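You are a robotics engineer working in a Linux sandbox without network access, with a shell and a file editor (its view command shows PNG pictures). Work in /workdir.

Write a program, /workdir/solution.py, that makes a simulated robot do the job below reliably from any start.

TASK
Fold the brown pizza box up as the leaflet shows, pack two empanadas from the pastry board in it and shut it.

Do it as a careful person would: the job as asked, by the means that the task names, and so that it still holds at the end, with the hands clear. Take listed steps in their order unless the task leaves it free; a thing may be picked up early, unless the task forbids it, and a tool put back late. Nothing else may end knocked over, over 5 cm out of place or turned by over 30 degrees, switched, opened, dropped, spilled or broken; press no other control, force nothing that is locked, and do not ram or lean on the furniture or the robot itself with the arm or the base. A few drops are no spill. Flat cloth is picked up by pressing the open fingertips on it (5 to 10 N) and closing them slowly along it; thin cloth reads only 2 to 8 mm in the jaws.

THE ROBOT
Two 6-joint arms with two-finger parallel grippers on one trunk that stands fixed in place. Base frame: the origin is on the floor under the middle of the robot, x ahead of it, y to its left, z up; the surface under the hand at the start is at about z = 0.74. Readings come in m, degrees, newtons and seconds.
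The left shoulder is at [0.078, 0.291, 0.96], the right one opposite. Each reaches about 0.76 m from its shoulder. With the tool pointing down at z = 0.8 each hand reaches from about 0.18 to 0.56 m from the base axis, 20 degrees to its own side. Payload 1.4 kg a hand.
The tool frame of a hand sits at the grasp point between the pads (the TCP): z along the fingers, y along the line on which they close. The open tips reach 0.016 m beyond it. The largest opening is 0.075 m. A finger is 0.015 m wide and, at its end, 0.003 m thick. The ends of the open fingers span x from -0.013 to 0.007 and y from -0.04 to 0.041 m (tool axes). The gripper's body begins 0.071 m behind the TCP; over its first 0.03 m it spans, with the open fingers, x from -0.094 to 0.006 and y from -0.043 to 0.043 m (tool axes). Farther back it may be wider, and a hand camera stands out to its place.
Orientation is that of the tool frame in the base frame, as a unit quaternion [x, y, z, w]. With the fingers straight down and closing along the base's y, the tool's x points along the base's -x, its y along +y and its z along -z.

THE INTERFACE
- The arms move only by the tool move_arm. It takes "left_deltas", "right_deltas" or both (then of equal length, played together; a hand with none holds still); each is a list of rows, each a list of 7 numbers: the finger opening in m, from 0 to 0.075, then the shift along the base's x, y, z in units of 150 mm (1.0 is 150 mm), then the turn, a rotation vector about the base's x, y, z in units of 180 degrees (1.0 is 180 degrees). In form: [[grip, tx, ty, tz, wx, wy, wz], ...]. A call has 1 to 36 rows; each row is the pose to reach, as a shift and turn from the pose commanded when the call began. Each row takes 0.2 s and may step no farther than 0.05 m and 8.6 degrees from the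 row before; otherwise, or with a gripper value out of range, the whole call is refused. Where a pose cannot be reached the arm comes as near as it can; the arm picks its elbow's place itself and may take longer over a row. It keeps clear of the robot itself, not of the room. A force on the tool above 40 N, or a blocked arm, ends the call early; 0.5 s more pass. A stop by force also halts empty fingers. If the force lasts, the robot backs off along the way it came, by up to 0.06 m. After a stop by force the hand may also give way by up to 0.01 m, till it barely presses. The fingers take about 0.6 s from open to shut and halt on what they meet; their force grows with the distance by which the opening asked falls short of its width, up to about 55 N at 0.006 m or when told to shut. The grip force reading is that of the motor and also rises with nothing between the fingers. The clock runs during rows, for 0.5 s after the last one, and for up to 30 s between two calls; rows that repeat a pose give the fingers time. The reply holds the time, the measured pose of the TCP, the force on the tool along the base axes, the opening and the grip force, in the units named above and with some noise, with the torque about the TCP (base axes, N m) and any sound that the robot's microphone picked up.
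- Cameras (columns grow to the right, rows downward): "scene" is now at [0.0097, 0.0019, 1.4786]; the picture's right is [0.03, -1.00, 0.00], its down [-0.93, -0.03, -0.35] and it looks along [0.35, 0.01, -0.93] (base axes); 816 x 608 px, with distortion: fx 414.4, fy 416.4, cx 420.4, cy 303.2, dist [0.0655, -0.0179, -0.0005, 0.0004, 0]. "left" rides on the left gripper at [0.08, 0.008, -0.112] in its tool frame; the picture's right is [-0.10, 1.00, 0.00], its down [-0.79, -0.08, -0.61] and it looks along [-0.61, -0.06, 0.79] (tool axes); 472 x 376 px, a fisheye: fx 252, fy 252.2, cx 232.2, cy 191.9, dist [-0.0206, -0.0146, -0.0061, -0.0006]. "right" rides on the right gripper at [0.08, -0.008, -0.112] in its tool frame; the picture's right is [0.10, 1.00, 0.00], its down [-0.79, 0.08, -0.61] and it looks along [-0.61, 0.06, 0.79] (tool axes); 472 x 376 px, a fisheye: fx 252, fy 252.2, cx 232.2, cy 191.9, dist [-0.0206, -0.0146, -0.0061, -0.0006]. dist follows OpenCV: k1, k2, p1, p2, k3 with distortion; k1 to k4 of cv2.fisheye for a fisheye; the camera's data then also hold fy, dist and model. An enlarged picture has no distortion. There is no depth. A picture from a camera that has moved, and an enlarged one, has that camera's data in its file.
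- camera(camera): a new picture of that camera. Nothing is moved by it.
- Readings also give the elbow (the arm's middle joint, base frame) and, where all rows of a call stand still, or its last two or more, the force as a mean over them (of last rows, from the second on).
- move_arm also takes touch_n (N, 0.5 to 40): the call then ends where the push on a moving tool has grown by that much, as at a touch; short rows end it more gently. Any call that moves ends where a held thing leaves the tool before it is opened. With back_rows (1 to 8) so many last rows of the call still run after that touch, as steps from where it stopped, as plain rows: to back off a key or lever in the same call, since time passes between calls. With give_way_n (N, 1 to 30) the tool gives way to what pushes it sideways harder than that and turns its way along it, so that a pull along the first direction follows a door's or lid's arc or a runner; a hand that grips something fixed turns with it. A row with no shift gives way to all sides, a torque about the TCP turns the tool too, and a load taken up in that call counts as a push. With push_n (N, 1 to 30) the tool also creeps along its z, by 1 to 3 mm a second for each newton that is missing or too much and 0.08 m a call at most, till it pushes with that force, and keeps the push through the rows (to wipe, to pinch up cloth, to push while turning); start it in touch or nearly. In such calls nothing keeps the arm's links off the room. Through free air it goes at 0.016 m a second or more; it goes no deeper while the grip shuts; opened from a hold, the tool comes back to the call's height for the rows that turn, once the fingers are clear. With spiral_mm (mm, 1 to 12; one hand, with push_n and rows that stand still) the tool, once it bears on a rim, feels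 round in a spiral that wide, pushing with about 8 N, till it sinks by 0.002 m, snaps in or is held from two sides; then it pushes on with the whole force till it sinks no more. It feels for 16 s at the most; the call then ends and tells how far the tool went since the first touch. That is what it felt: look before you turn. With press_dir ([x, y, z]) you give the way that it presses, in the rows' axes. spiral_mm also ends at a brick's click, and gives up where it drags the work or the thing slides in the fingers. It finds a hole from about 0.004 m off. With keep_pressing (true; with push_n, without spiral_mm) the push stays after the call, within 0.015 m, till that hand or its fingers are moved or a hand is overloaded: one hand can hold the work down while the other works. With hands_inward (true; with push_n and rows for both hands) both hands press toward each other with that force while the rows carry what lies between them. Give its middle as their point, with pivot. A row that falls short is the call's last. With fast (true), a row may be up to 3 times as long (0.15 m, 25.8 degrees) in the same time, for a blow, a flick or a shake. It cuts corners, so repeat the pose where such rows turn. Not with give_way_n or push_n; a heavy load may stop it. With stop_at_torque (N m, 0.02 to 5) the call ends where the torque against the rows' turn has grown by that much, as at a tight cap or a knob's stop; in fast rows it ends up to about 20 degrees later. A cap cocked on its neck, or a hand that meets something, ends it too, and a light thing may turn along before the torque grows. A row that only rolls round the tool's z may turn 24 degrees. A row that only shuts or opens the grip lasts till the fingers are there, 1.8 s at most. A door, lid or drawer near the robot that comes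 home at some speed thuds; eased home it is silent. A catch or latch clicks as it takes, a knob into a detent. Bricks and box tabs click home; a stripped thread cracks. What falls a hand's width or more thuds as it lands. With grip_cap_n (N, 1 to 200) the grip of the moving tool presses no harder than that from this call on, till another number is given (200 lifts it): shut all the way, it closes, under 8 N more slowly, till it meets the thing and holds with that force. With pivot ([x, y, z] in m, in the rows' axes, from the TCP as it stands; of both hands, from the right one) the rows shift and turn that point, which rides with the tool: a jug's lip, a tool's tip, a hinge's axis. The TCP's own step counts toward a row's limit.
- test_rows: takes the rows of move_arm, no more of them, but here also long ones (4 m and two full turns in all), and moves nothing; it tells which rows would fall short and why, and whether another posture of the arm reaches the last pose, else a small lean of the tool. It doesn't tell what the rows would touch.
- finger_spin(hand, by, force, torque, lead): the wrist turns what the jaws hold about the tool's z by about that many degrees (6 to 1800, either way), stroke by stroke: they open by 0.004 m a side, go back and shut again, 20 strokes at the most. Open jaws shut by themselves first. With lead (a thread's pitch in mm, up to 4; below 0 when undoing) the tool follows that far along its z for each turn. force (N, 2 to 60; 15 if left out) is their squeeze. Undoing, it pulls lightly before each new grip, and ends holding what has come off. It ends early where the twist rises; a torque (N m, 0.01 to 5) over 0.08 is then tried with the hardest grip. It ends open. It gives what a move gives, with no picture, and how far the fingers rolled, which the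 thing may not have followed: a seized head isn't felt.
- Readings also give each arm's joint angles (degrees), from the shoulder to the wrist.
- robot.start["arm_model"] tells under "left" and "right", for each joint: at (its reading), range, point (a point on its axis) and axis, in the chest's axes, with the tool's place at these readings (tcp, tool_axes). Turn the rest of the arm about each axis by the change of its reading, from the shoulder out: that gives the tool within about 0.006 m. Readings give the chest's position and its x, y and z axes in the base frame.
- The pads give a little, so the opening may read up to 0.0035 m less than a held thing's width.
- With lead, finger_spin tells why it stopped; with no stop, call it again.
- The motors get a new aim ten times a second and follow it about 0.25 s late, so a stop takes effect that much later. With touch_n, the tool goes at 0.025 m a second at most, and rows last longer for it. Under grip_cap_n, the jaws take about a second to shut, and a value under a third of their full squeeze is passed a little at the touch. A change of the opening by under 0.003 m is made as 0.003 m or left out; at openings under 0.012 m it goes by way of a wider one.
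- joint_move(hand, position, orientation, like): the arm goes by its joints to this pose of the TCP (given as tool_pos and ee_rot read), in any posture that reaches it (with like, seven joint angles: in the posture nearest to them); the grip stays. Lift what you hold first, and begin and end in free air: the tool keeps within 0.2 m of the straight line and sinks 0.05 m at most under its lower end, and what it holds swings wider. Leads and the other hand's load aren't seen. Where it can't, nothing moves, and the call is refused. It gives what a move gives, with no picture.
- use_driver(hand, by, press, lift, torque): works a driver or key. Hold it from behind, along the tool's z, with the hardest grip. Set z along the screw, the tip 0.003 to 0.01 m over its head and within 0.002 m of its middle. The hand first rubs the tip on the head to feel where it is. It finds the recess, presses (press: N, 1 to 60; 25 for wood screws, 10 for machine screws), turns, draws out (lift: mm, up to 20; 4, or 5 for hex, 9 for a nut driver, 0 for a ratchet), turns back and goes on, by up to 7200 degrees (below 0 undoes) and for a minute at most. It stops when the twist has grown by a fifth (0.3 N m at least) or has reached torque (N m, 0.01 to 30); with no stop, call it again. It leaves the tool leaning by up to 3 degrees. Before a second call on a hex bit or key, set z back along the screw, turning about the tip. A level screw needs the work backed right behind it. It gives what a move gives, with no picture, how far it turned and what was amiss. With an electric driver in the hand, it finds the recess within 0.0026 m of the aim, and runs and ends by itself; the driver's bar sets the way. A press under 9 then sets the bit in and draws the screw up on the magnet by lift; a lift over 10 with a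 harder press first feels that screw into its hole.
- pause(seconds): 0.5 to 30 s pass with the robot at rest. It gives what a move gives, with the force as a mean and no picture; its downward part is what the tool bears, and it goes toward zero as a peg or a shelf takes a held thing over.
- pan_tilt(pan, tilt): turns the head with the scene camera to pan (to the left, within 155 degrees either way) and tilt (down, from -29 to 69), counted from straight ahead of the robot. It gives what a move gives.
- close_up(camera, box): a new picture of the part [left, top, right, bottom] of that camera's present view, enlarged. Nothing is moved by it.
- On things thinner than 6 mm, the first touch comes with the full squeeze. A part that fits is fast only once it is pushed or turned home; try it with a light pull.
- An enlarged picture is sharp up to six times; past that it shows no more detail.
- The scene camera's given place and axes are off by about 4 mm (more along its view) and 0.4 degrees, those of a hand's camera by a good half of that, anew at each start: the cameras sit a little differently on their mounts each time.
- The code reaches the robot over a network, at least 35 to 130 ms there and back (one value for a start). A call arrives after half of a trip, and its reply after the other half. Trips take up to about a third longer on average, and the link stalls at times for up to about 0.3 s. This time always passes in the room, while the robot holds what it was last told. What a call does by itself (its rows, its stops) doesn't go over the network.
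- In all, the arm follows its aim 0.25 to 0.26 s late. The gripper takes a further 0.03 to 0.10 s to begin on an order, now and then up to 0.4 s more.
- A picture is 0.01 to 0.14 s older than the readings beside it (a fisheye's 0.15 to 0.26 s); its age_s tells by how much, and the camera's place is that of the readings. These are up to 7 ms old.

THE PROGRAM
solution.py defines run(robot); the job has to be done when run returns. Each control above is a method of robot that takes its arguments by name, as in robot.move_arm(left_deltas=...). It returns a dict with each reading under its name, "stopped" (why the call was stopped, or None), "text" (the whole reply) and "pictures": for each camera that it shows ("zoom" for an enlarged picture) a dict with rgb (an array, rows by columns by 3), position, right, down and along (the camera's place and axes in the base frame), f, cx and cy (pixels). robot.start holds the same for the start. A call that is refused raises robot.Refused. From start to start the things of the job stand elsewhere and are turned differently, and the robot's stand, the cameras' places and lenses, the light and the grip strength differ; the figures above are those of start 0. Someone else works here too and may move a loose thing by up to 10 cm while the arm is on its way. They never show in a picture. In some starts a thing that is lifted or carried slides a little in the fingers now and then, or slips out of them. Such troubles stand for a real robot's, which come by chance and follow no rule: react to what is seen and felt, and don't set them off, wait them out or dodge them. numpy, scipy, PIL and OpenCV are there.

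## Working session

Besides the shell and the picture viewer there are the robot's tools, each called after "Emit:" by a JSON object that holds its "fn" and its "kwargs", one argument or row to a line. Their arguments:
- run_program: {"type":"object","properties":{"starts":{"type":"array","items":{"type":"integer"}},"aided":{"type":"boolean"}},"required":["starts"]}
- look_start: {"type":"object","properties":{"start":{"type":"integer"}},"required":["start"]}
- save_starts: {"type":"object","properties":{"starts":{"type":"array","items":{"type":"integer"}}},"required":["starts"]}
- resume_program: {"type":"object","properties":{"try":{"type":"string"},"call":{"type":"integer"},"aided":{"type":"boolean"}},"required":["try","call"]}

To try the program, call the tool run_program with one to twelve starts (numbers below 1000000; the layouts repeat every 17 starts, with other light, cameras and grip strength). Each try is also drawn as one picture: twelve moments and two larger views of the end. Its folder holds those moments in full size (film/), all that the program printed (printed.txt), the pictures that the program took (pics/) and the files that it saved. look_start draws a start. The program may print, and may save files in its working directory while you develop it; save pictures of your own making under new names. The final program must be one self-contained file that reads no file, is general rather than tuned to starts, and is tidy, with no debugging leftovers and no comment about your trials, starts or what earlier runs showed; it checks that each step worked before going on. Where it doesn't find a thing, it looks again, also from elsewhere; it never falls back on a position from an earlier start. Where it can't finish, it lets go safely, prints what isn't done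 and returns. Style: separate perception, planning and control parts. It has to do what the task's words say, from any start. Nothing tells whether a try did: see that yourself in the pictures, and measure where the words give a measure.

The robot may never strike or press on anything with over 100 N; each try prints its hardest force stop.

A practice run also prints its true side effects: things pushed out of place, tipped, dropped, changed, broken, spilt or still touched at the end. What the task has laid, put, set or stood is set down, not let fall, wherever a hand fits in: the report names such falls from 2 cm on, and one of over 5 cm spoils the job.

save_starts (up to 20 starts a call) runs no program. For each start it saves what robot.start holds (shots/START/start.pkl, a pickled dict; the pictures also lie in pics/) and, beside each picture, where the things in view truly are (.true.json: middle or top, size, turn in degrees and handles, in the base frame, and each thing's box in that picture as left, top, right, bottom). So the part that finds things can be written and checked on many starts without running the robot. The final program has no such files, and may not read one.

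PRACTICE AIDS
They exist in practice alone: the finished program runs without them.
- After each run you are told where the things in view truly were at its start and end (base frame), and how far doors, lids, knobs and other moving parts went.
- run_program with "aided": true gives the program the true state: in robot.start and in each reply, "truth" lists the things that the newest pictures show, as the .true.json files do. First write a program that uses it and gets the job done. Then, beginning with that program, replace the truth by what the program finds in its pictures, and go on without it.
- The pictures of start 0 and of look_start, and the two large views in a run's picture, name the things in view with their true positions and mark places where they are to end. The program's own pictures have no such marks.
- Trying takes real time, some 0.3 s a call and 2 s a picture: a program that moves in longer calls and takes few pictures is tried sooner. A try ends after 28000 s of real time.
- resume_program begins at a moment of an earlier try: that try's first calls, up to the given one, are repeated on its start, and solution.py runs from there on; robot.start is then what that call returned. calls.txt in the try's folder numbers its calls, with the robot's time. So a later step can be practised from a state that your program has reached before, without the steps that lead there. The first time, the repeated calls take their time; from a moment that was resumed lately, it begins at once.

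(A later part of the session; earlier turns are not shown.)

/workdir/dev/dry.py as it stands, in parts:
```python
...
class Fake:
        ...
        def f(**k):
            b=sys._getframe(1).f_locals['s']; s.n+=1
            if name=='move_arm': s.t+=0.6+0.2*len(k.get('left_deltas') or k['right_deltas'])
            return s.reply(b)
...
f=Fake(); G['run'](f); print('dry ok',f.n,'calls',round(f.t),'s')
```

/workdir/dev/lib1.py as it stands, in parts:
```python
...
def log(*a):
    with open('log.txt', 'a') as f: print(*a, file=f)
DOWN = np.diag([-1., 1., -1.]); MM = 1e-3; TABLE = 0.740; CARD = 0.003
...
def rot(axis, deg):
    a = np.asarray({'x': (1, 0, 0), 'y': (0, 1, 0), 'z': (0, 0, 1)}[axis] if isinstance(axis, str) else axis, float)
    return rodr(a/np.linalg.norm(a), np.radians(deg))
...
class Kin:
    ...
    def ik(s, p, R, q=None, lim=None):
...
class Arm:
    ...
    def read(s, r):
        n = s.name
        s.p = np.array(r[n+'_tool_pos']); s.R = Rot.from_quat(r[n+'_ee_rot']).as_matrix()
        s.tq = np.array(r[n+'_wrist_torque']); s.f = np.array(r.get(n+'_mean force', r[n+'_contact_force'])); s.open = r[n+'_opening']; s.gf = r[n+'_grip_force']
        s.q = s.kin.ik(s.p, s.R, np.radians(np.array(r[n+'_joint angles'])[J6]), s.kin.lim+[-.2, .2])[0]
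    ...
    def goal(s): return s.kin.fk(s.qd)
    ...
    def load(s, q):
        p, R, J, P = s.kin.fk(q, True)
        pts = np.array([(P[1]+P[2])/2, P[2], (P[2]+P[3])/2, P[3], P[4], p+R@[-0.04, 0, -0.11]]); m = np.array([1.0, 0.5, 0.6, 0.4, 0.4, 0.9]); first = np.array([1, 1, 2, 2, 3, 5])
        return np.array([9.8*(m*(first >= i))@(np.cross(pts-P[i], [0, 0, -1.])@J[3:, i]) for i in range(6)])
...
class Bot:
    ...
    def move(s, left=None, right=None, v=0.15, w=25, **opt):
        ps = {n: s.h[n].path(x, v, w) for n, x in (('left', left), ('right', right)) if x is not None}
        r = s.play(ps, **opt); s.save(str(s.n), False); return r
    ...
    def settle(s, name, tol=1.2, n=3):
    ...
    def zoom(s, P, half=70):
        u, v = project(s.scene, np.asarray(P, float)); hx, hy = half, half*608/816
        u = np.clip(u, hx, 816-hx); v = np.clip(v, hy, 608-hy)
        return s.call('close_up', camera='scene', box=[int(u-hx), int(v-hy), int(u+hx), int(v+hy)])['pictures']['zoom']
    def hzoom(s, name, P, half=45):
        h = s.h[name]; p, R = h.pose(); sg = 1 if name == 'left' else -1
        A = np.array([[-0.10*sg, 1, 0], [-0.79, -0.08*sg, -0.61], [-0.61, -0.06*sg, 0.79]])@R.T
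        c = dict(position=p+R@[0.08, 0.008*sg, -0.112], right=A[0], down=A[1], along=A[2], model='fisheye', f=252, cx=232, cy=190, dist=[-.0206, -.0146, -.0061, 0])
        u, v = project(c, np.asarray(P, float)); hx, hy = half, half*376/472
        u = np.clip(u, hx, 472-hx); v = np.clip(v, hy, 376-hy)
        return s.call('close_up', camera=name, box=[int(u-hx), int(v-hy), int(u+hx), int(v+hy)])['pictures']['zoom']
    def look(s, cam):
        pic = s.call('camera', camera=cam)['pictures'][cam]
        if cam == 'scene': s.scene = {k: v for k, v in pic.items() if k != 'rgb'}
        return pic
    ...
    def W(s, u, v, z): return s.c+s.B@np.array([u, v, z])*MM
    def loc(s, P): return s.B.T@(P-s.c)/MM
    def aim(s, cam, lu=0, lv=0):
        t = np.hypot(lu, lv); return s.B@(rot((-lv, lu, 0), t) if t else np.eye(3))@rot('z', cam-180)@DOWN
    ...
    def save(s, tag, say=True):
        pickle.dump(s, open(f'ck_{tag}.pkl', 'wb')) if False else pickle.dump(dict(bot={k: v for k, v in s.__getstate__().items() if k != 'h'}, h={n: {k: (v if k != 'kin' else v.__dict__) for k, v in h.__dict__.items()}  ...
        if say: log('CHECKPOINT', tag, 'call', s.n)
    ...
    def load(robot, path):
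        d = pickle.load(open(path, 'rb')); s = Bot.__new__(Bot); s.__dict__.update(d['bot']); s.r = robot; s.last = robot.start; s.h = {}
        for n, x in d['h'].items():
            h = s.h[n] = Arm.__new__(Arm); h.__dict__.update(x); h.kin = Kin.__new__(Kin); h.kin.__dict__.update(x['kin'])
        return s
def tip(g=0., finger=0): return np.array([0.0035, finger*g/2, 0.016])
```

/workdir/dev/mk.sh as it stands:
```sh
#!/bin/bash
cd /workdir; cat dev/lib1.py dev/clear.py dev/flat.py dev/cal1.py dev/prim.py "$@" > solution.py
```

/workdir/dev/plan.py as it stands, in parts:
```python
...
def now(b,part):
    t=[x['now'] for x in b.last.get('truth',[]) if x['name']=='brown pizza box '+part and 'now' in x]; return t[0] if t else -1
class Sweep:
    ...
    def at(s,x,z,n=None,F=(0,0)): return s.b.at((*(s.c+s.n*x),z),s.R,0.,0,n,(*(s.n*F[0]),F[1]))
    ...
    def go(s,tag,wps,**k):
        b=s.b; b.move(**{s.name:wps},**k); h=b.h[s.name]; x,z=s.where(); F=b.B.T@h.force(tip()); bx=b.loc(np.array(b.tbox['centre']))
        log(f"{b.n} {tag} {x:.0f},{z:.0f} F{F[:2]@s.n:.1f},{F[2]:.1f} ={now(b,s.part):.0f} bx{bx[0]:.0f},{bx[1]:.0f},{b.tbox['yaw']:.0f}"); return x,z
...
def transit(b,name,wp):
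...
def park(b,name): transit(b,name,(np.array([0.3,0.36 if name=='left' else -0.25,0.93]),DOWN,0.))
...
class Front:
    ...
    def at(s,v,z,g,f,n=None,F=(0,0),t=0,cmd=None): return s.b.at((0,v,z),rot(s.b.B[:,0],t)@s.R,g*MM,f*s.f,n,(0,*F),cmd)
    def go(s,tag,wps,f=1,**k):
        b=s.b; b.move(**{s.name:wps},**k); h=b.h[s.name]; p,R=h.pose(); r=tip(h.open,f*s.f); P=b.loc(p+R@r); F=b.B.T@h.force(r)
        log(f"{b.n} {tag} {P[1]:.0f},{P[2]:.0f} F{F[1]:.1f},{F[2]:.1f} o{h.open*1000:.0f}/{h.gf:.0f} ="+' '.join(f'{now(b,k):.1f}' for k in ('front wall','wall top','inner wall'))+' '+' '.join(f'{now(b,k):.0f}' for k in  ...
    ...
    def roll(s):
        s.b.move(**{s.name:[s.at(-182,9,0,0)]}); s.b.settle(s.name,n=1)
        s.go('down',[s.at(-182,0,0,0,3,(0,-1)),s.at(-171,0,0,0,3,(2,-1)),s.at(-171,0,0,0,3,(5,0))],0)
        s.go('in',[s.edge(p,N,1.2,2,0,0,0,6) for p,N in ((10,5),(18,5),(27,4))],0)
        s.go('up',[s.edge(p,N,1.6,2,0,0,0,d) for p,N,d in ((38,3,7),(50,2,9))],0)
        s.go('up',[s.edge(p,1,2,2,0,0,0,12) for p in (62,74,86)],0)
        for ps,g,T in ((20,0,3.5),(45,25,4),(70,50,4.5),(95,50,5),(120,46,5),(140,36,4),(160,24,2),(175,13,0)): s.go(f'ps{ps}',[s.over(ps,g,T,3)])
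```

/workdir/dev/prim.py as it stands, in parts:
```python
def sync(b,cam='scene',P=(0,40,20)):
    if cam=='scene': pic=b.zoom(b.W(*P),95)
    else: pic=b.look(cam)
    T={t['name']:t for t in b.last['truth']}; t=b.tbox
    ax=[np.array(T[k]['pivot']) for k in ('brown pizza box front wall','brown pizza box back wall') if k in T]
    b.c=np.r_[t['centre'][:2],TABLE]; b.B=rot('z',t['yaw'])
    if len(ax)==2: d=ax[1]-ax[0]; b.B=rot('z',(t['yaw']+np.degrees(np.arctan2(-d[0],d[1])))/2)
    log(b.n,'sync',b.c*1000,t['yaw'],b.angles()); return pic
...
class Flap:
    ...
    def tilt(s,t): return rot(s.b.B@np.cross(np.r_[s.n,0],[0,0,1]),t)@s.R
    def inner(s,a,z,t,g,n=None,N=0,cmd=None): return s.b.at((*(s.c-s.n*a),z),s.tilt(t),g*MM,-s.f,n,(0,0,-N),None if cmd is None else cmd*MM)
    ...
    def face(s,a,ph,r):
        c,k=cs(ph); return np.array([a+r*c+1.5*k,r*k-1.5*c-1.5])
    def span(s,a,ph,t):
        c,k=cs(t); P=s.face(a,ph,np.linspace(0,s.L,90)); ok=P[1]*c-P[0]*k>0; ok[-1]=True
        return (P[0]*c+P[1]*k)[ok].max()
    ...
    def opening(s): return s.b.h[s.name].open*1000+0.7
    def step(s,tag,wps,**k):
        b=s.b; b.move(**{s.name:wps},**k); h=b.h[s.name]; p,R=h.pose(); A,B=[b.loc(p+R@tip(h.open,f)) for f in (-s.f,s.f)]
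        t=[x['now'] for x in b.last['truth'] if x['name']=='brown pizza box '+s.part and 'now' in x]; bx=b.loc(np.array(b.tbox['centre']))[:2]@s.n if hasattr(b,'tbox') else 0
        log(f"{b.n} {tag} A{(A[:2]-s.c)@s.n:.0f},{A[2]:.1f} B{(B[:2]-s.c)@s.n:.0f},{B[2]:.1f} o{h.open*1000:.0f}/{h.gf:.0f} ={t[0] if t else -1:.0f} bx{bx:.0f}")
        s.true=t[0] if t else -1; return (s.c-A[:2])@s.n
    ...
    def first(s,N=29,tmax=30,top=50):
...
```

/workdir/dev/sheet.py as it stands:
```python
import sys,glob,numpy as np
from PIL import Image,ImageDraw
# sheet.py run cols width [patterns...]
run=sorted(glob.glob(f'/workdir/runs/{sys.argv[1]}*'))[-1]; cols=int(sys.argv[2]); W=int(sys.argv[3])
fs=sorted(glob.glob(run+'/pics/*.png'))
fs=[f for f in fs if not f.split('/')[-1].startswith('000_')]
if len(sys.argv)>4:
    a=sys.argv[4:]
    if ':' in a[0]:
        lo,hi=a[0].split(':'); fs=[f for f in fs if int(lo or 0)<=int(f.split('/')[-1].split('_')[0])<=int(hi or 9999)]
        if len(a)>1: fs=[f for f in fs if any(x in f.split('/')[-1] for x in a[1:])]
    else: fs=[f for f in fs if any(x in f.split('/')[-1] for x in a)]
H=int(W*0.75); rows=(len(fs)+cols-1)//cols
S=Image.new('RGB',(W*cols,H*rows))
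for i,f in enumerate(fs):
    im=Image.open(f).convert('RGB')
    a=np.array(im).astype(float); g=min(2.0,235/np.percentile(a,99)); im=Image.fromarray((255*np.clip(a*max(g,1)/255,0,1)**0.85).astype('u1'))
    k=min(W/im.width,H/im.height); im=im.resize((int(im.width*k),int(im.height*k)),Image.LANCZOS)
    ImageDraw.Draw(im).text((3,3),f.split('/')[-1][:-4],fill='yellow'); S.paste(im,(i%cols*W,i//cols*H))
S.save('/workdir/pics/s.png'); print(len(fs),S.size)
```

View /workdir/pics/s.png

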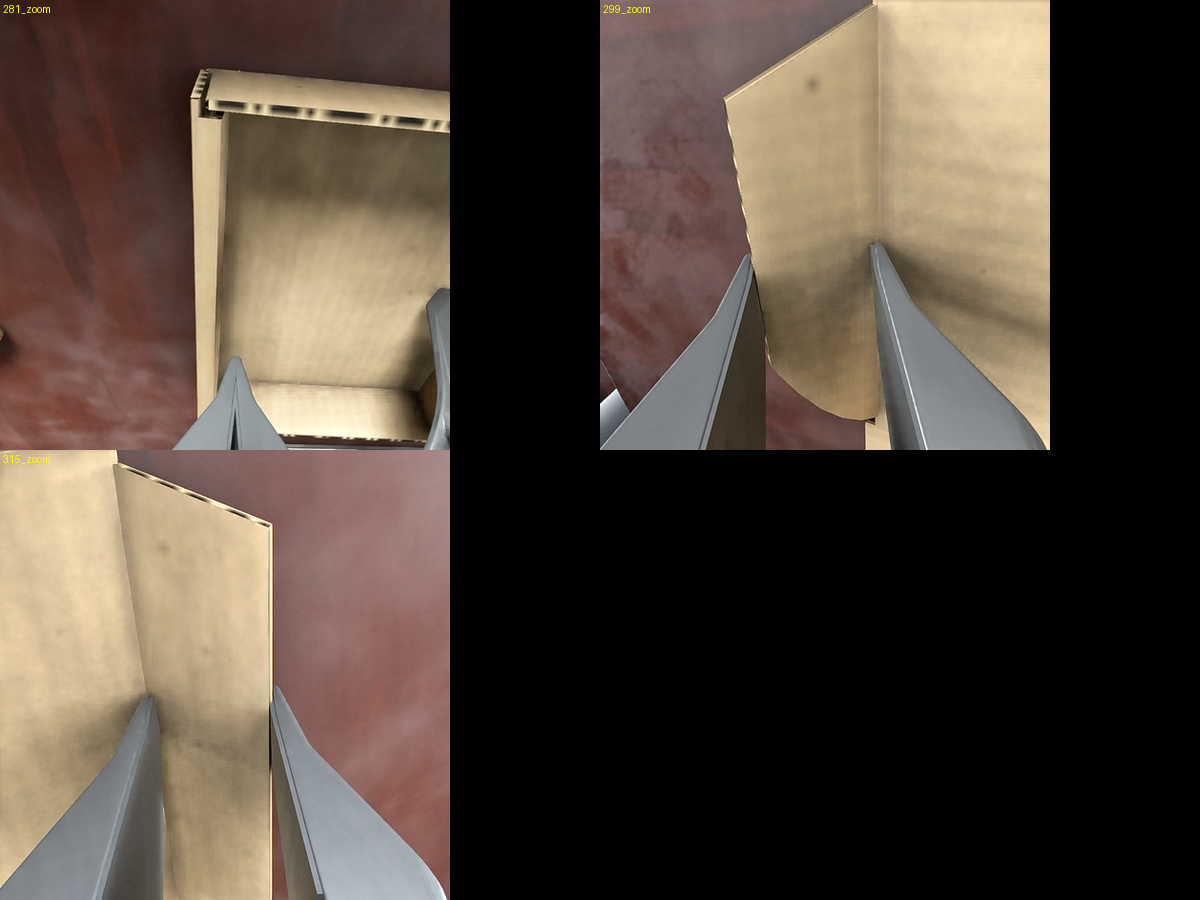

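```bash
cd /workdir
cat > dev/p3.py <<'E'
def curl(s,res=12,last=160,N=28,r=21):
    b,L=s.b,s.L; E=s.face(0,res,L); a=70-E[0]; t0=-2
    transit(b,s.name,s.inner(a,70,0,75)); b.move(**{s.name:[s.inner(a,10,t0,75)]}); b.settle(s.name)
    s.step('down',[s.inner(a,1,t0,75,2),s.inner(a,1,t0,75,2,2),s.inner(a,3,t0,75,3,N)])
    ar=s.step('shut',[s.inner(a,3,t0,75,1,N,50),s.inner(a,3,0,69,7,N,50)],grip_cap_n=5)
    a=s.opening()-s.face(0,res+4,L)[0]; s.c=s.c+s.n*(a-ar); d=E[1]+1
    for phs in ((res+12,52),(64,76),(86,96)):
        w=[]
        for ph in phs: t=min(24,s.roll(a,ph,d)); g=s.span(a,ph,t); w.append(s.inner(a,3,t,g,2,N,g-4))
        s.step(f' {ph:.0f} t{t:.0f} g{g:.0f}',w,grip_cap_n=7)
    for phs in ((110,),(125,140),(150,last)):
        w=[]
        for ph in phs:
            P=s.face(a,ph,r); t=min(22,np.degrees(np.arctan2(P[1],P[0]))); g=s.span(a,ph,t); w.append(s.inner(a,3,t,g,3,N))
        s.step(f' {ph:.0f} t{t:.0f} g{g:.0f}',w,grip_cap_n=10)
    b.hzoom(s.name,b.W(*s.c,10),90)
    w=[s.inner(a,3,20,s.span(a,ph,20),2,N) for ph in (135,110,85,60)]
    s.step('back',w); s.step('off',[s.inner(a,3,10,64,2,N*.5),s.inner(a,12,5,64,2),s.inner(a,75,0,64)],grip_cap_n=200)
Flap.curl=curl
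E
cat > dev/e45.py <<'E'
def run(robot):
    b=Bot.load(robot,'/workdir/runs/056_start16/ck_wings.pkl')
    for c,n,L,cam,nm,res,last in (((0,262.5),(0,1),33.8,180,'lid flap',26,172),((-77.3,200),(-1,0),34.7,90,'left lid wing',26,160)):
        sync(b,P=(0,60,0)); f=Flap(b,'left',c,n,L,b.aim(cam,0,0)); f.part=nm; f.curl(res,last)
    b.save('wings')
E
bash dev/mk.sh dev/plan.py dev/p2.py dev/p3.py dev/e45.py; python3 dev/dry.py 16
```

```text
dry ok 30 calls 46 s
```

Emit:
{"fn": "resume_program", "kwargs": {
  "try": "runs/056_start16",
  "call": 266,
  "aided": true
}}

```text
start 16: the program ran to its end; ended at 625 s after 32 calls; force stops 0; side effects: none; picture: runs/057_start16/film.png
truly, at the start (base frame, m): brown pizza box middle [0.387, 0.152, 0.741], turned -6.0 degrees; empanada middle [0.333, -0.188, 0.769], turned 117.0 degrees; brown pizza box inside top [0.387, 0.153, 0.743], turned -6.0 degrees; empanada middle [0.41, -0.136, 0.769], turned 129.0 degrees; pastry board middle [0.372, -0.162, 0.747], turned 124.0 degrees; brown pizza box left side middle [0.285, 0.163, 0.741], turned to 0.0 degrees (shut 90.0, open 0.0); brown pizza box left front ear middle [0.274, 0.063, 0.741], turned to -0.0 degrees (shut 90.0, open 0.0); brown pizza box front wall middle [0.377, 0.054, 0.741], turned to -0.0 degrees (shut 90.0, open 0.0); brown pizza box wall top middle [0.374, 0.029, 0.741], turned to -0.0 degrees (shut 90.0, open 0.0); brown pizza box inner wall middle [0.372, 0.005, 0.741], turned to 0.0 degrees (shut 90.0, open 0.0); brown pizza box left back ear middle [0.295, 0.26, 0.741], turned to 0.0 degrees (shut 90.0, open 0.0); brown pizza box back wall middle [0.398, 0.249, 0.741], turned to -0.0 degrees (shut 90.0,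 open 0.0); brown pizza box right side middle [0.49, 0.141, 0.741], turned to 0.0 degrees (shut 90.0, open 0.0); brown pizza box right front ear middle [0.479, 0.041, 0.741], turned to -0.0 degrees (shut 90.0, open 0.0); brown pizza box right back ear middle [0.5, 0.238, 0.741], turned to 0.0 degrees (shut 90.0, open 0.0); brown pizza box left lid wing middle [0.315, 0.354, 0.741], turned to 0.0 degrees (shut 90.0, open 0.0)
truly, at the end (base frame, m): brown pizza box middle [0.393, 0.131, 0.742], turned -8.0 degrees; empanada middle [0.333, -0.188, 0.769], turned 117.0 degrees; brown pizza box inside top [0.393, 0.133, 0.743], turned -8.0 degrees; empanada middle [0.41, -0.136, 0.769], turned 129.0 degrees; brown pizza box left lid wing middle [0.34, 0.334, 0.758], turned to 81.7 degrees (shut 90.0, open 0.0); brown pizza box lid middle [0.419, 0.32, 0.741], turned to 0.0 degrees (shut 90.0, open 0.0); brown pizza box lid flap middle [0.428, 0.392, 0.759], turned to 86.6 degrees (shut 90.0, open 0.0); brown pizza box left back ear middle [0.346, 0.212, 0.763], turned to 87.0 degrees (shut 90.0, open 0.0); brown pizza box back wall middle [0.406, 0.228, 0.742], turned to -0.0 degrees (shut 90.0, open 0.0); brown pizza box right lid wing middle [0.511, 0.311, 0.743], turned to 5.1 degrees (shut 90.0, open 0.0); brown pizza box right back ear middle [0.46, 0.197, 0.763], turned to 86.8 degrees (shut 90.0, open 0.0); brown pizza box left side middle [0.312, 0.142, 0.763], turned to 89.5 degrees (shut 90.0, open 0.0); pastry board middle [0.372, -0.162, 0.747], turned 124.0 degrees; rusty sieve middle [0.47, -0.38, 0.786], turned -90.0 degrees; brown pizza box right side middle [0.474, 0.12, 0.763], turned to 89.0 degrees (shut 90.0, open 0.0); new sieve middle [0.36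, -0.46, 0.786], turned -90.0 degrees
truly, parts that move: brown pizza box left side turns from 90 (shut) to 0 (open) degrees: 0 at the start, 0 to 89.5 on the way, 89.5 at the end; brown pizza box left front ear turns from 90 (shut) to 0 (open) degrees: -0 at the start, -0 to -0 on the way, -0 at the end; brown pizza box front wall turns from 90 (shut) to 0 (open) degrees: -0 at the start, -0 to 89.3 on the way, 89.3 at the end; brown pizza box wall top turns from 90 (shut) to 0 (open) degrees: -0 at the start, -0 to 87.8 on the way, 87.8 at the end; brown pizza box inner wall turns from 90 (shut) to 0 (open) degrees: 0 at the start, 0 to 91.3 on the way, 91.3 at the end; brown pizza box left back ear turns from 90 (shut) to 0 (open) degrees: 0 at the start, 0 to 87.5 on the way, 87 at the end; brown pizza box back wall turns from 90 (shut) to 0 (open) degrees: -0 at the start, -0.1 to 0.1 on the way, -0 at the end; brown pizza box right side turns from 90 (shut) to 0 (open) degrees: 0 at the start, 0 to 89 on the way, 89 at the end
```

```bash
cd /workdir; cat runs/057_start16/log.txt
```

```text
267 sync [394. 130. 740.] -8.0 LBE=87.0 LLW=26.3 LS=89.5 LF=26.7 RBE=86.8 RLW=5.1 |[0 0 2]-8,0
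272 down A-36,0.7 B38,-0.8 o74/0 =27 bx0
273 shut A-35,1.0 B34,2.0 o68/5 =34 bx1
274  52 t10 g64 A-39,1.3 B22,11.6 o62/0 =56 bx1
275  76 t19 g56 A-40,1.2 B9,17.0 o52/0 =80 bx1
276  96 t24 g47 A-41,-1.8 B-1,14.7 o43/0 =100 bx1
277  110 t22 g38 A-40,0.4 B-4,15.3 o39/0 =105 bx1
278  140 t22 g29 A-40,-0.4 B-13,10.2 o30/0 =131 bx1
279  172 t9 g18 A-39,0.3 B-21,3.4 o18/0 =170 bx1
281 back A-40,1.0 B19,22.1 o63/0 =87 bx1
282 off A-39,76.1 B25,76.0 o63/0 =87 bx1
283 sync [394. 131. 740.] -8.0 LBE=87.0 LLW=26.3 LF=86.6 RBE=86.8 RLW=5.1 RS=89.0 |[0 0 2]-8,0
288 down A-32,-0.9 B43,-2.3 o75/0 =26 bx0
289 shut A-29,-3.5 B40,-1.0 o69/4 =33 bx1
290  52 t10 g65 A-40,-1.6 B21,9.4 o62/10 =53 bx1
291  76 t20 g56 A-46,-0.1 B5,16.7 o54/0 =78 bx1
292  96 t24 g47 A-46,0.2 B-5,17.3 o44/0 =97 bx1
293  110 t22 g38 A-44,1.9 B-8,15.0 o38/0 =106 bx1
294  140 t22 g28 A-46,0.8 B-19,10.8 o28/2 =136 bx1
295  160 t20 g21 A-44,2.0 B-24,8.5 o20/0 =158 bx1
297 back A-43,1.4 B17,21.0 o62/0 =82 bx1
298 off A-37,74.2 B27,74.9 o63/0 =82 bx1
CHECKPOINT wings call 298
```

```bash
cd /workdir
cat > dev/p3.py <<'E'
def curl(s,res=12,last=175,N=28,r=21):
    b,L=s.b,s.L; E=s.face(0,res,L); a=min(42,70-E[0]); t0=-2
    transit(b,s.name,s.inner(a,70,0,75)); b.move(**{s.name:[s.inner(a,10,t0,75)]}); b.settle(s.name)
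    s.step('down',[s.inner(a,1,t0,75,2),s.inner(a,1,t0,75,2,2),s.inner(a,3,t0,75,3,N)])
    if res<60:
        ar=s.step('shut',[s.inner(a,3,t0,75,1,N,50),s.inner(a,3,0,69,7,N,50)],grip_cap_n=5)
        a=s.opening()-s.face(0,res+6,L)[0]; s.c=s.c+s.n*(a-ar); d=E[1]+1
        top=max(p for p in range(30,97) if s.roll(a,p,d)<25); w=[]
        for ph in np.linspace(res+6,top,7)[1:]: t=s.roll(a,ph,d); g=s.span(a,ph,t); w.append(s.inner(a,3,t,g,2,N,g-4))
        s.step(f' {ph:.0f} t{t:.0f} g{g:.0f}',w,grip_cap_n=7)
        if top<82: s.step('off',[s.inner(a,3,t,72,3,N),s.inner(a,3,10,75,2,N*.5),s.inner(a,12,0,75,2),s.inner(a,75,0,75)],grip_cap_n=200); return
    else: s.step('roll',[s.inner(a,3,22,62,5,N)])
    w=[]
    for ph in (110,125,140,155,last):
        P=s.face(a,ph,r); t=min(22,np.degrees(np.arctan2(P[1],P[0]))); g=s.span(a,ph,t); w.append(s.inner(a,3,t,g,3,N))
    s.step(f' {ph:.0f} t{t:.0f} g{g:.0f}',w,grip_cap_n=10)
    def outer(ph,r,g,n): P=s.face(0,ph,r); return b.at((*(s.c+s.n*P[0]),P[1]+3),s.tilt(5),g*MM,s.f,n)
    s.step('ease',[outer(160,r,g,3),outer(135,r+4,34,3)]+[outer(p,r+4,34,3) for p in (120,105,90,72)]); p,R=b.h[s.name].goal()
    s.step('off',[(p+[0,0,0.055],R)],grip_cap_n=200)
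Flap.curl=curl
def pick(b,e,name,R,cap=3):
    h=b.h[name]; c=np.array(e['centre']); c[2]=0.7585; at=lambda dz,g,n=None:(c+[0,0,dz*MM]-R@tip(),R,g,n)
    transit(b,name,at(70,0.075)[:3]+(None,np.zeros(6))); b.look(name); b.move(**{name:[at(0,0.075)]},v=0.08); b.settle(name)
    b.move(**{name:[at(0,-1,12)]},grip_cap_n=cap); log(b.n,'grip',h.open,h.gf)
    b.move(**{name:[at(90,-1)]},v=0.08); log(b.n,'lifted',h.open,h.gf); b.look(name)
    log([(t['centre'],t['yaw'],t['tilt']) for t in b.last['truth'] if t['name']=='empanada'])
def place(b,name,uv,R):
    h=b.h[name]; at=lambda z,g,n=None:b.at((*uv,z),R,0.,0,n,cmd=g)
    b.move(**{name:[at(110,-1)]},v=0.12,w=25); b.move(**{name:[at(9,-1)]},v=0.08); b.settle(name); g=h.open+0.009
    b.move(**{name:[at(6,-1,2),at(6,g,4)]}); log(b.n,'set',h.open,h.gf); b.move(**{name:[at(90,g)]},v=0.08); b.look(name)
    log([(b.loc(np.array(t['centre'])),t['yaw'],t['tilt']) for t in b.last['truth'] if t['name']=='empanada'])
E
cat > dev/e45.py <<'E'
def run(robot):
    b=Bot.load(robot,'/workdir/runs/057_start16/ck_wings.pkl')
    for c,n,L,cam,nm in (((-77.3,200),(-1,0),34.7,90,'left lid wing'),((77.3,200),(1,0),34.7,90,'right lid wing'),((0,262.5),(0,1),33.8,180,'lid flap')):
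        for i in range(4):
            sync(b,P=(0,200,0)); res=now(b,nm); f=Flap(b,'left',c,n,L,b.aim(cam,0,0)); f.part=nm
            if res>88: break
            if res<9: f.first(tmax=26)
            else: f.curl(res,178 if 'flap' in nm else 172)
    park(b,'left'); sync(b,P=(0,0,0)); b.save('wings')
    b.look('scene'); b.zoom([0.37,-0.16,0.76],60)
    es=sorted([t for t in b.last['truth'] if t['name']=='empanada'],key=lambda t:-t['centre'][1])
    for e,v in zip(es,(33,-27)):
        pick(b,e,'right',rot('z',e['yaw']%180-180)@DOWN); place(b,'right',(0,v),b.aim(180))
    b.save('packed')
E
bash dev/mk.sh dev/plan.py dev/p2.py dev/p3.py dev/e45.py; python3 dev/dry.py 16
```

```text
Traceback (most recent call last):
  File "/workdir/dev/dry.py", line 20, in <module>
    f=Fake(); G['run'](f); print('dry ok',f.n,'calls',round(f.t),'s')
              ~~~~~~~~^^^
  File "solution.py", line 551, in run
    pick(b,e,'right',rot('z',e['yaw']%180-180)@DOWN); place(b,'right',(0,v),b.aim(180))
                                                      ~~~~~^^^^^^^^^^^^^^^^^^^^^^^^^^^^
  File "solution.py", line 536, in place
    b.move(**{name:[at(110,-1)]},v=0.12,w=25); b.move(**{name:[at(9,-1)]},v=0.08); b.settle(name); g=h.open+0.009
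    ~~~~~~^^^^^^^^^^^^^^^^^^^^^^^^^^^^^^^^^^^
  File "solution.py", line 123, in move
    ps = {n: s.h[n].path(x, v, w) for n, x in (('left', left), ('right', right)) if x is not None}
             ~~~~~~~~~~~^^^^^^^^^
  File "solution.py", line 87, in path
    q = s.solve(p+(p1-p)*t, rexp(rv*t)@R, q); out.append((q, g+(g1-g)*t if g1 > -0.5 and g > -0.5 else g1, W+(W1-W)*t))
  File "solution.py", line 75, in solve
    if not ok: raise Unreachable(f'{s.name} {p*1000} {np.degrees(q)}')
               ^^^^^^^^^^^^^^^^^^^^^^^^^^^^^^^^^^^^^^^^^^^^^^^^^^^^^^^
Unreachable: right [400.4  69.  865.5] [42.8 73.8 13.5 88.7 90.  64.8]
```

```bash
cd /workdir; python3 - <<'E'
s=open('dev/e45.py').read()
s=s.replace("for e,v in zip(es,(33,-27)):","for e,u in zip(es,(32,-32)):").replace("rot('z',e['yaw']%180-180)@DOWN); place(b,'right',(0,v),b.aim(180))","rot('z',e['yaw']%180)@rot('y',-18)@DOWN); place(b,'right',(u,3),b.aim(270,0,-18))")
open('dev/e45.py','w').write(s)
E
bash dev/mk.sh dev/plan.py dev/p2.py dev/p3.py dev/e45.py; python3 dev/dry.py 16
```

```text
Traceback (most recent call last):
  File "/workdir/dev/dry.py", line 20, in <module>
    f=Fake(); G['run'](f); print('dry ok',f.n,'calls',round(f.t),'s')
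              ~~~~~~~~^^^
  File "solution.py", line 551, in run
    pick(b,e,'right',rot('z',e['yaw']%180)@rot('y',-18)@DOWN); place(b,'right',(u,3),b.aim(270,0,-18))
                                                               ~~~~~^^^^^^^^^^^^^^^^^^^^^^^^^^^^^^^^^^
  File "solution.py", line 536, in place
    b.move(**{name:[at(110,-1)]},v=0.12,w=25); b.move(**{name:[at(9,-1)]},v=0.08); b.settle(name); g=h.open+0.009
    ~~~~~~^^^^^^^^^^^^^^^^^^^^^^^^^^^^^^^^^^^
  File "solution.py", line 123, in move
    ps = {n: s.h[n].path(x, v, w) for n, x in (('left', left), ('right', right)) if x is not None}
             ~~~~~~~~~~~^^^^^^^^^
  File "solution.py", line 87, in path
    q = s.solve(p+(p1-p)*t, rexp(rv*t)@R, q); out.append((q, g+(g1-g)*t if g1 > -0.5 and g > -0.5 else g1, W+(W1-W)*t))
  File "solution.py", line 75, in solve
    if not ok: raise Unreachable(f'{s.name} {p*1000} {np.degrees(q)}')
               ^^^^^^^^^^^^^^^^^^^^^^^^^^^^^^^^^^^^^^^^^^^^^^^^^^^^^^^
Unreachable: right [417.6 102.2 866. ] [ 47.7  73.1  13.8  79.9  77.6 -42.4]
```

```bash
cd /workdir; cat > /tmp/r.py <<'E'
import pickle,numpy as np
exec(open('/workdir/dev/lib1.py').read())
st=pickle.load(open('/workdir/shots/16/start.pkl','rb')); k=Kin(st,'right'); print(np.degrees(k.lim).T, k.pt[0])
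lim=k.lim+np.radians([5,-5])
for cam in (180,90,0):
  for lean in (-15,0,15,30,45):
    row=[]
    for z in (5,50,90,130,190):
        ok=[]
        for r in np.arange(0.14,0.86,0.01):
            R=rot('z',30)@rot('y',-lean)@rot('z',cam)@DOWN@np.eye(3); P=k.pt[0]*[1,1,0]+rot('z',30)@[r,0,0]+[0,0,TABLE+z*MM]
            if k.ik(P-R@tip(),R,None,lim)[1]: ok.append(r)
        row.append(f'{ok[0]:.2f}-{ok[-1]:.2f}' if ok else '-')
    print('camrel',(cam+180)%360,'lean',lean,row)
E
python3 /tmp/r.py
```

```text
[[-148.  -88.    2.  -88.    2. -118.]
 [ 173.  118.  175.   88.  178.  118.]] [ 0.1 -0.3  0.9]
camrel 0 lean -15 ['-', '-', '-', '-', '-']
camrel 0 lean 0 ['-', '-', '-', '-', '-']
camrel 0 lean 15 ['-', '-', '-', '-', '-']
camrel 0 lean 30 ['-', '-', '-', '-', '-']
camrel 0 lean 45 ['-', '-', '-', '-', '-']
camrel 270 lean -15 ['0.14-0.45', '0.14-0.43', '0.14-0.41', '0.14-0.38', '0.14-0.27']
camrel 270 lean 0 ['0.14-0.53', '0.14-0.52', '0.14-0.51', '0.14-0.49', '0.14-0.44']
camrel 270 lean 15 ['0.18-0.59', '0.15-0.59', '0.14-0.58', '0.14-0.57', '0.14-0.55']
camrel 270 lean 30 ['0.25-0.66', '0.24-0.65', '0.19-0.65', '0.14-0.64', '0.14-0.62']
camrel 270 lean 45 ['0.30-0.71', '0.31-0.71', '0.29-0.71', '0.14-0.70', '0.14-0.69']
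camrel 180 lean -15 ['0.14-0.41', '0.14-0.40', '0.14-0.38', '0.14-0.34', '0.14-0.26']
camrel 180 lean 0 ['0.14-0.48', '0.14-0.48', '0.14-0.46', '0.14-0.44', '0.14-0.39']
camrel 180 lean 15 ['0.14-0.55', '0.14-0.54', '0.14-0.54', '0.14-0.52', '0.14-0.50']
camrel 180 lean 30 ['0.21-0.62', '0.19-0.61', '0.14-0.61', '0.14-0.59', '0.14-0.57']
camrel 180 lean 45 ['0.28-0.68', '0.27-0.68', '0.24-0.67', '0.15-0.66', '0.14-0.64']
```

```bash
cd /workdir; sed -i "s/rot('y',-18)/rot('y',-24)/; s/b.aim(270,0,-18)/b.aim(270,0,-24)/" dev/e45.py; sed -i "s/at(110,-1)/at(80,-1)/; s/at(90,-1)/at(65,-1)/; s/at(90,g)/at(70,g)/" dev/p3.py
bash dev/mk.sh dev/plan.py dev/p2.py dev/p3.py dev/e45.py; python3 dev/dry.py 16
```

```text
Traceback (most recent call last):
  File "/workdir/dev/dry.py", line 20, in <module>
    f=Fake(); G['run'](f); print('dry ok',f.n,'calls',round(f.t),'s')
              ~~~~~~~~^^^
  File "solution.py", line 551, in run
    pick(b,e,'right',rot('z',e['yaw']%180)@rot('y',-24)@DOWN); place(b,'right',(u,3),b.aim(270,0,-24))
                                                               ~~~~~^^^^^^^^^^^^^^^^^^^^^^^^^^^^^^^^^^
  File "solution.py", line 536, in place
    b.move(**{name:[at(80,-1)]},v=0.12,w=25); b.move(**{name:[at(9,-1)]},v=0.08); b.settle(name); g=h.open+0.009
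    ~~~~~~^^^^^^^^^^^^^^^^^^^^^^^^^^^^^^^^^^
  File "solution.py", line 123, in move
    ps = {n: s.h[n].path(x, v, w) for n, x in (('left', left), ('right', right)) if x is not None}
             ~~~~~~~~~~~^^^^^^^^^
  File "solution.py", line 87, in path
    q = s.solve(p+(p1-p)*t, rexp(rv*t)@R, q); out.append((q, g+(g1-g)*t if g1 > -0.5 and g > -0.5 else g1, W+(W1-W)*t))
  File "solution.py", line 75, in solve
    if not ok: raise Unreachable(f'{s.name} {p*1000} {np.degrees(q)}')
               ^^^^^^^^^^^^^^^^^^^^^^^^^^^^^^^^^^^^^^^^^^^^^^^^^^^^^^^
Unreachable: right [418.7 145.5 836.1] [ 49.6  77.1  13.8  69.   76.6 -32.5]
```

```bash
cd /workdir; cat >> dev/p3.py <<'E'
def tow(b,dv):
    s=Front(b,b.aim(180,-10,0)); transit(b,'right',s.at(-73,80,34,0))
    s.go('down',[s.at(-73,20,34,0)],0); s.go('shut',[s.at(-73,20,10,0,8,cmd=-1)],0,grip_cap_n=12)
    s.go('tow',[s.at(-73+dv,20,10,0,cmd=-1)],0,v=0.08); s.go('open',[s.at(-73+dv,20,34,0,4),s.at(-73+dv,80,34,0)],0,grip_cap_n=200); sync(b,'right')
E
sed -i "s/b.save('wings')/b.save('wings'); tow(b,-65)/" dev/e45.py; sed -i "s/    b.c=np.r_\[t\['centre'\]\[:2\],TABLE\]; b.B=rot('z',t\['yaw'\])/    if 'DRY' in globals(): return pic\n&/" dev/prim.py; sed -i "s/0,grip_cap_n=200); sync(b,'right')/0,grip_cap_n=200); b.c=b.W(0,dv,0); sync(b,'right')/" dev/p3.py
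bash dev/mk.sh dev/plan.py dev/p2.py dev/p3.py dev/e45.py; python3 dev/dry.py 16
```

```text
dry ok 155 calls 227 s
```

Emit:
{"fn": "resume_program", "kwargs": {
  "try": "runs/057_start16",
  "call": 298,
  "aided": true
}}

```text
start 16: the program ran to its end; ended at 831 s after 109 calls; force stops 0; side effects: none; picture: runs/058_start16/film.png
truly, at the start (base frame, m): brown pizza box middle [0.387, 0.152, 0.741], turned -6.0 degrees; empanada middle [0.333, -0.188, 0.769], turned 117.0 degrees; brown pizza box inside top [0.387, 0.153, 0.743], turned -6.0 degrees; empanada middle [0.41, -0.136, 0.769], turned 129.0 degrees; pastry board middle [0.372, -0.162, 0.747], turned 124.0 degrees; brown pizza box left side middle [0.285, 0.163, 0.741], turned to 0.0 degrees (shut 90.0, open 0.0); brown pizza box left front ear middle [0.274, 0.063, 0.741], turned to -0.0 degrees (shut 90.0, open 0.0); brown pizza box front wall middle [0.377, 0.054, 0.741], turned to -0.0 degrees (shut 90.0, open 0.0); brown pizza box wall top middle [0.374, 0.029, 0.741], turned to -0.0 degrees (shut 90.0, open 0.0); brown pizza box inner wall middle [0.372, 0.005, 0.741], turned to 0.0 degrees (shut 90.0, open 0.0); brown pizza box left back ear middle [0.295, 0.26, 0.741], turned to 0.0 degrees (shut 90.0, open 0.0); brown pizza box back wall middle [0.398, 0.249, 0.741], turned to -0.0 degrees (shut 90.0, open 0.0); brown pizza box right side middle [0.49, 0.141, 0.741], turned to 0.0 degrees (shut 90.0, open 0.0); brown pizza box right front ear middle [0.479, 0.041, 0.741], turned to -0.0 degrees (shut 90.0, open 0.0); brown pizza box right back ear middle [0.5, 0.238, 0.741], turned to 0.0 degrees (shut 90.0, open 0.0); brown pizza box left lid wing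 middle [0.315, 0.354, 0.741], turned to 0.0 degrees (shut 90.0, open 0.0)
truly, at the end (base frame, m): brown pizza box middle [0.372, 0.053, 0.741], turned -7.0 degrees; empanada middle [0.4, 0.05, 0.758], turned 80.0 degrees; brown pizza box inside top [0.372, 0.055, 0.743], turned -7.0 degrees; empanada middle [0.34, 0.055, 0.758], turned 81.0 degrees; brown pizza box left side middle [0.291, 0.064, 0.763], turned to 89.5 degrees (shut 90.0, open 0.0); brown pizza box wall top middle [0.363, -0.02, 0.785], turned to 87.2 degrees (shut 90.0, open 0.0); brown pizza box inner wall middle [0.363, -0.016, 0.764], turned to 91.9 degrees (shut 90.0, open 0.0); brown pizza box left front ear middle [0.309, -0.013, 0.763], turned to 89.5 degrees (shut 90.0, open 0.0); brown pizza box front wall middle [0.362, -0.023, 0.763], turned to 89.3 degrees (shut 90.0, open 0.0); brown pizza box left back ear middle [0.324, 0.134, 0.763], turned to 86.9 degrees (shut 90.0, open 0.0); brown pizza box right side middle [0.453, 0.043, 0.763], turned to 89.0 degrees (shut 90.0, open 0.0); brown pizza box right back ear middle [0.438, 0.12, 0.763], turned to 86.7 degrees (shut 90.0, open 0.0); brown pizza box back wall middle [0.384, 0.151, 0.741], turned to 0.0 degrees (shut 90.0, open 0.0); brown pizza box left lid wing middle [0.321, 0.255, 0.758], turned to 92.4 degrees (shut 90.0, open 0.0); brown pizza box lid flap middle [0.405, 0.313, 0.759], turned to 94.1 degrees (shut 90.0, open 0.0); brown pizza box lid middle [0.396, 0.243, 0.741], turned to -0.0 degrees (shut 90.0, open 0.0)
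truly, parts that move: brown pizza box left side turns from 90 (shut) to 0 (open) degrees: 0 at the start, 0 to 89.5 on the way, 89.5 at the end; brown pizza box left front ear turns from 90 (shut) to 0 (open) degrees: -0 at the start, -0 to 89.5 on the way, 89.5 at the end; brown pizza box front wall turns from 90 (shut) to 0 (open) degrees: -0 at the start, -0 to 89.4 on the way, 89.3 at the end; brown pizza box wall top turns from 90 (shut) to 0 (open) degrees: -0 at the start, -0 to 87.9 on the way, 87.2 at the end; brown pizza box inner wall turns from 90 (shut) to 0 (open) degrees: 0 at the start, 0 to 92.2 on the way, 91.9 at the end; brown pizza box left back ear turns from 90 (shut) to 0 (open) degrees: 0 at the start, 0 to 87 on the way, 86.9 at the end; brown pizza box back wall turns from 90 (shut) to 0 (open) degrees: -0 at the start, -0.1 to -0 on the way, 0 at the end; brown pizza box right side turns from 90 (shut) to 0 (open) degrees: 0 at the start, 0 to 89 on the way, 89 at the end
```

```bash
cd /workdir; cut -c1-130 runs/058_start16/log.txt; python3 dev/sheet.py 058 4 400 right
```

```text
299 sync [393. 131. 740.] -8.0 LBE=87.0 LLW=81.7 LS=89.5 LF=86.6 RBE=86.8 RLW=5.1 RS=89.0 |[0 0 2]-8,0
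303 down A-36,-0.5 B39,-1.7 o75/0 =82 bx0
304 roll A-43,0.4 B16,24.2 o63/0 =82 bx1
305  172 t8 g22 A-36,0.6 B-14,3.9 o23/0 =171 bx1
306 ease A-24,20.9 B9,23.9 o34/0 =93 bx-3
307 off A-24,75.9 B9,78.9 o34/0 =93 bx-3
308 sync [396. 128. 740.] -11.0 LBE=87.0 LLW=92.8 LS=89.5 LF=86.6 RBE=86.8 RLW=5.1 RS=89.0 |[0 0 2]-11,0
309 sync [396. 128. 740.] -11.0 LBE=87.0 LLW=92.8 LS=89.5 LF=86.6 RBE=86.8 RLW=5.1 RS=89.0 |[0 0 2]-11,0
312 sync [396. 128. 740.] -11.0 LBE=87.0 LLW=92.8 LS=89.5 LF=86.6 RBE=86.8 RLW=5.1 RS=89.0 |[0 0 2]-11,0
315 down A-41,-4.0 B33,-9.5 o74/0 =5 bx0
316 shut A-32,-0.3 B30,-2.0 o62/9 =7 bx1
317  50 t25 g57 A-29,-2.3 B12,16.1 o45/0 =24 bx-3
318 rel A-21,9.5 B53,21.3 o75/0 =18 bx-3
320 sync [393. 126. 740.] -10.0 LBE=87.0 LLW=92.5 LF=86.5 RBE=86.7 RLW=18.4 RS=89.0 |[0 0 2]-10,0
327 down A-33,1.6 B41,0.4 o74/0 =1 bx2
328 shut A-27,0.5 B22,0.9 o50/1 =2 bx2
329  58 t25 g46 A-26,-2.2 B13,13.5 o41/0 =8 bx2
330 off A-24,73.9 B51,72.3 o75/0 =8 bx2
331 sync [396. 129. 740.] -11.0 LBE=87.0 LLW=92.5 LS=89.5 LF=86.5 RBE=86.7 RLW=8.4 RS=89.0 |[0 0 2]-11,0
334 sync [396. 129. 740.] -11.0 LBE=87.0 LLW=92.5 LS=89.5 LF=86.5 RBE=86.7 RLW=8.4 RS=89.0 |[0 0 2]-11,0
337 down A-35,-3.3 B39,-7.2 o74/0 =8 bx0
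338 shut A-32,0.1 B34,-1.0 o66/10 =12 bx1
339  50 t23 g61 A-27,-1.7 B9,13.3 o38/0 =40 bx-6
340 rel A-35,8.8 B39,17.6 o75/0 =22 bx-8
342 sync [387. 125. 740.] -9.0 LBE=86.9 LLW=92.4 LF=86.5 RBE=86.7 RLW=22.3 RS=89.0 |[0 0 2]-9,0
346 down A-35,0.0 B40,-1.8 o75/0 =22 bx0
347 shut A-36,0.7 B28,1.2 o64/7 =29 bx0
348  77 t25 g52 A-36,-2.0 B8,17.8 o49/0 =72 bx0
349 off A-38,74.7 B37,73.4 o75/0 =34 bx0
350 sync [387. 124. 740.] -9.0 LBE=86.9 LLW=92.4 LS=89.5 LF=86.5 RBE=86.7 RLW=34.0 RS=89.0 |[0 0 2]-9,0
357 down A-40,0.7 B34,-0.8 o74/0 =86 bx0
358 roll A-44,1.4 B15,23.5 o64/0 =86 bx0
359  178 t2 g21 A-41,1.4 B-19,3.0 o22/0 =172 bx1
360 ease A-24,22.4 B10,25.5 o34/0 =94 bx-12
361 off A-25,76.4 B9,79.3 o34/0 =94 bx-12
362 sync [385. 112. 740.] -8.0 LBE=86.9 LLW=92.4 LF=94.2 RBE=86.7 RLW=34.0 RS=89.0 |[0 0 2]-8,0
365 sync [385. 112. 740.] -8.0 LBE=86.9 LLW=92.4 LS=89.5 LF=94.2 RBE=86.7 RLW=34.0 |[0 0 2]-8,0
CHECKPOINT wings call 365
367 down -72,21 F-0.1,-0.0 o34/0 =89.3 87.7 91.3 90 89 90 -1
368 shut -72,20 F-0.3,0.4 o10/9 =89.4 87.8 92.0 90 89 90 -1
369 tow -135,21 F-0.1,-0.5 o10/9 =89.4 87.9 92.2 90 89 90 -1
370 open -139,79 F-0.1,0.4 o34/0 =89.3 87.2 91.9 90 89 90 -1
371 sync [372.  53. 740.] -7.0 FW=89.3 IW=91.9 LBE=86.9 LFE=89.5 LLW=92.4 LS=89.5 LF=94.1 RBE=86.7 RS=89.0 WT=87.2 |[0 0 2]-7,0
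379 grip 0.044 3.9
380 lifted 0.044 3.5
[([0.411, -0.135, 0.831], 129.0, 1), ([0.333, -0.188, 0.769], 117.0, 0)]
387 set 0.0528 0.0
[(array([28. ,  1.5, 18. ]), 81.0, 0), (array([  -8.3, -244. ,   29. ]), 117.0, 0)]
397 grip 0.0448 2.6
398 lifted 0.0448 2.9
[([0.4, 0.051, 0.758], 81.0, 0), ([0.335, -0.187, 0.828], 117.0, 0)]
405 set 0.054 0.1
[(array([28.2,  0.6, 18. ]), 80.0, 0), (array([-32. ,  -2.1,  18. ]), 81.0, 0)]
CHECKPOINT packed call 407
7 (1600, 600)
```

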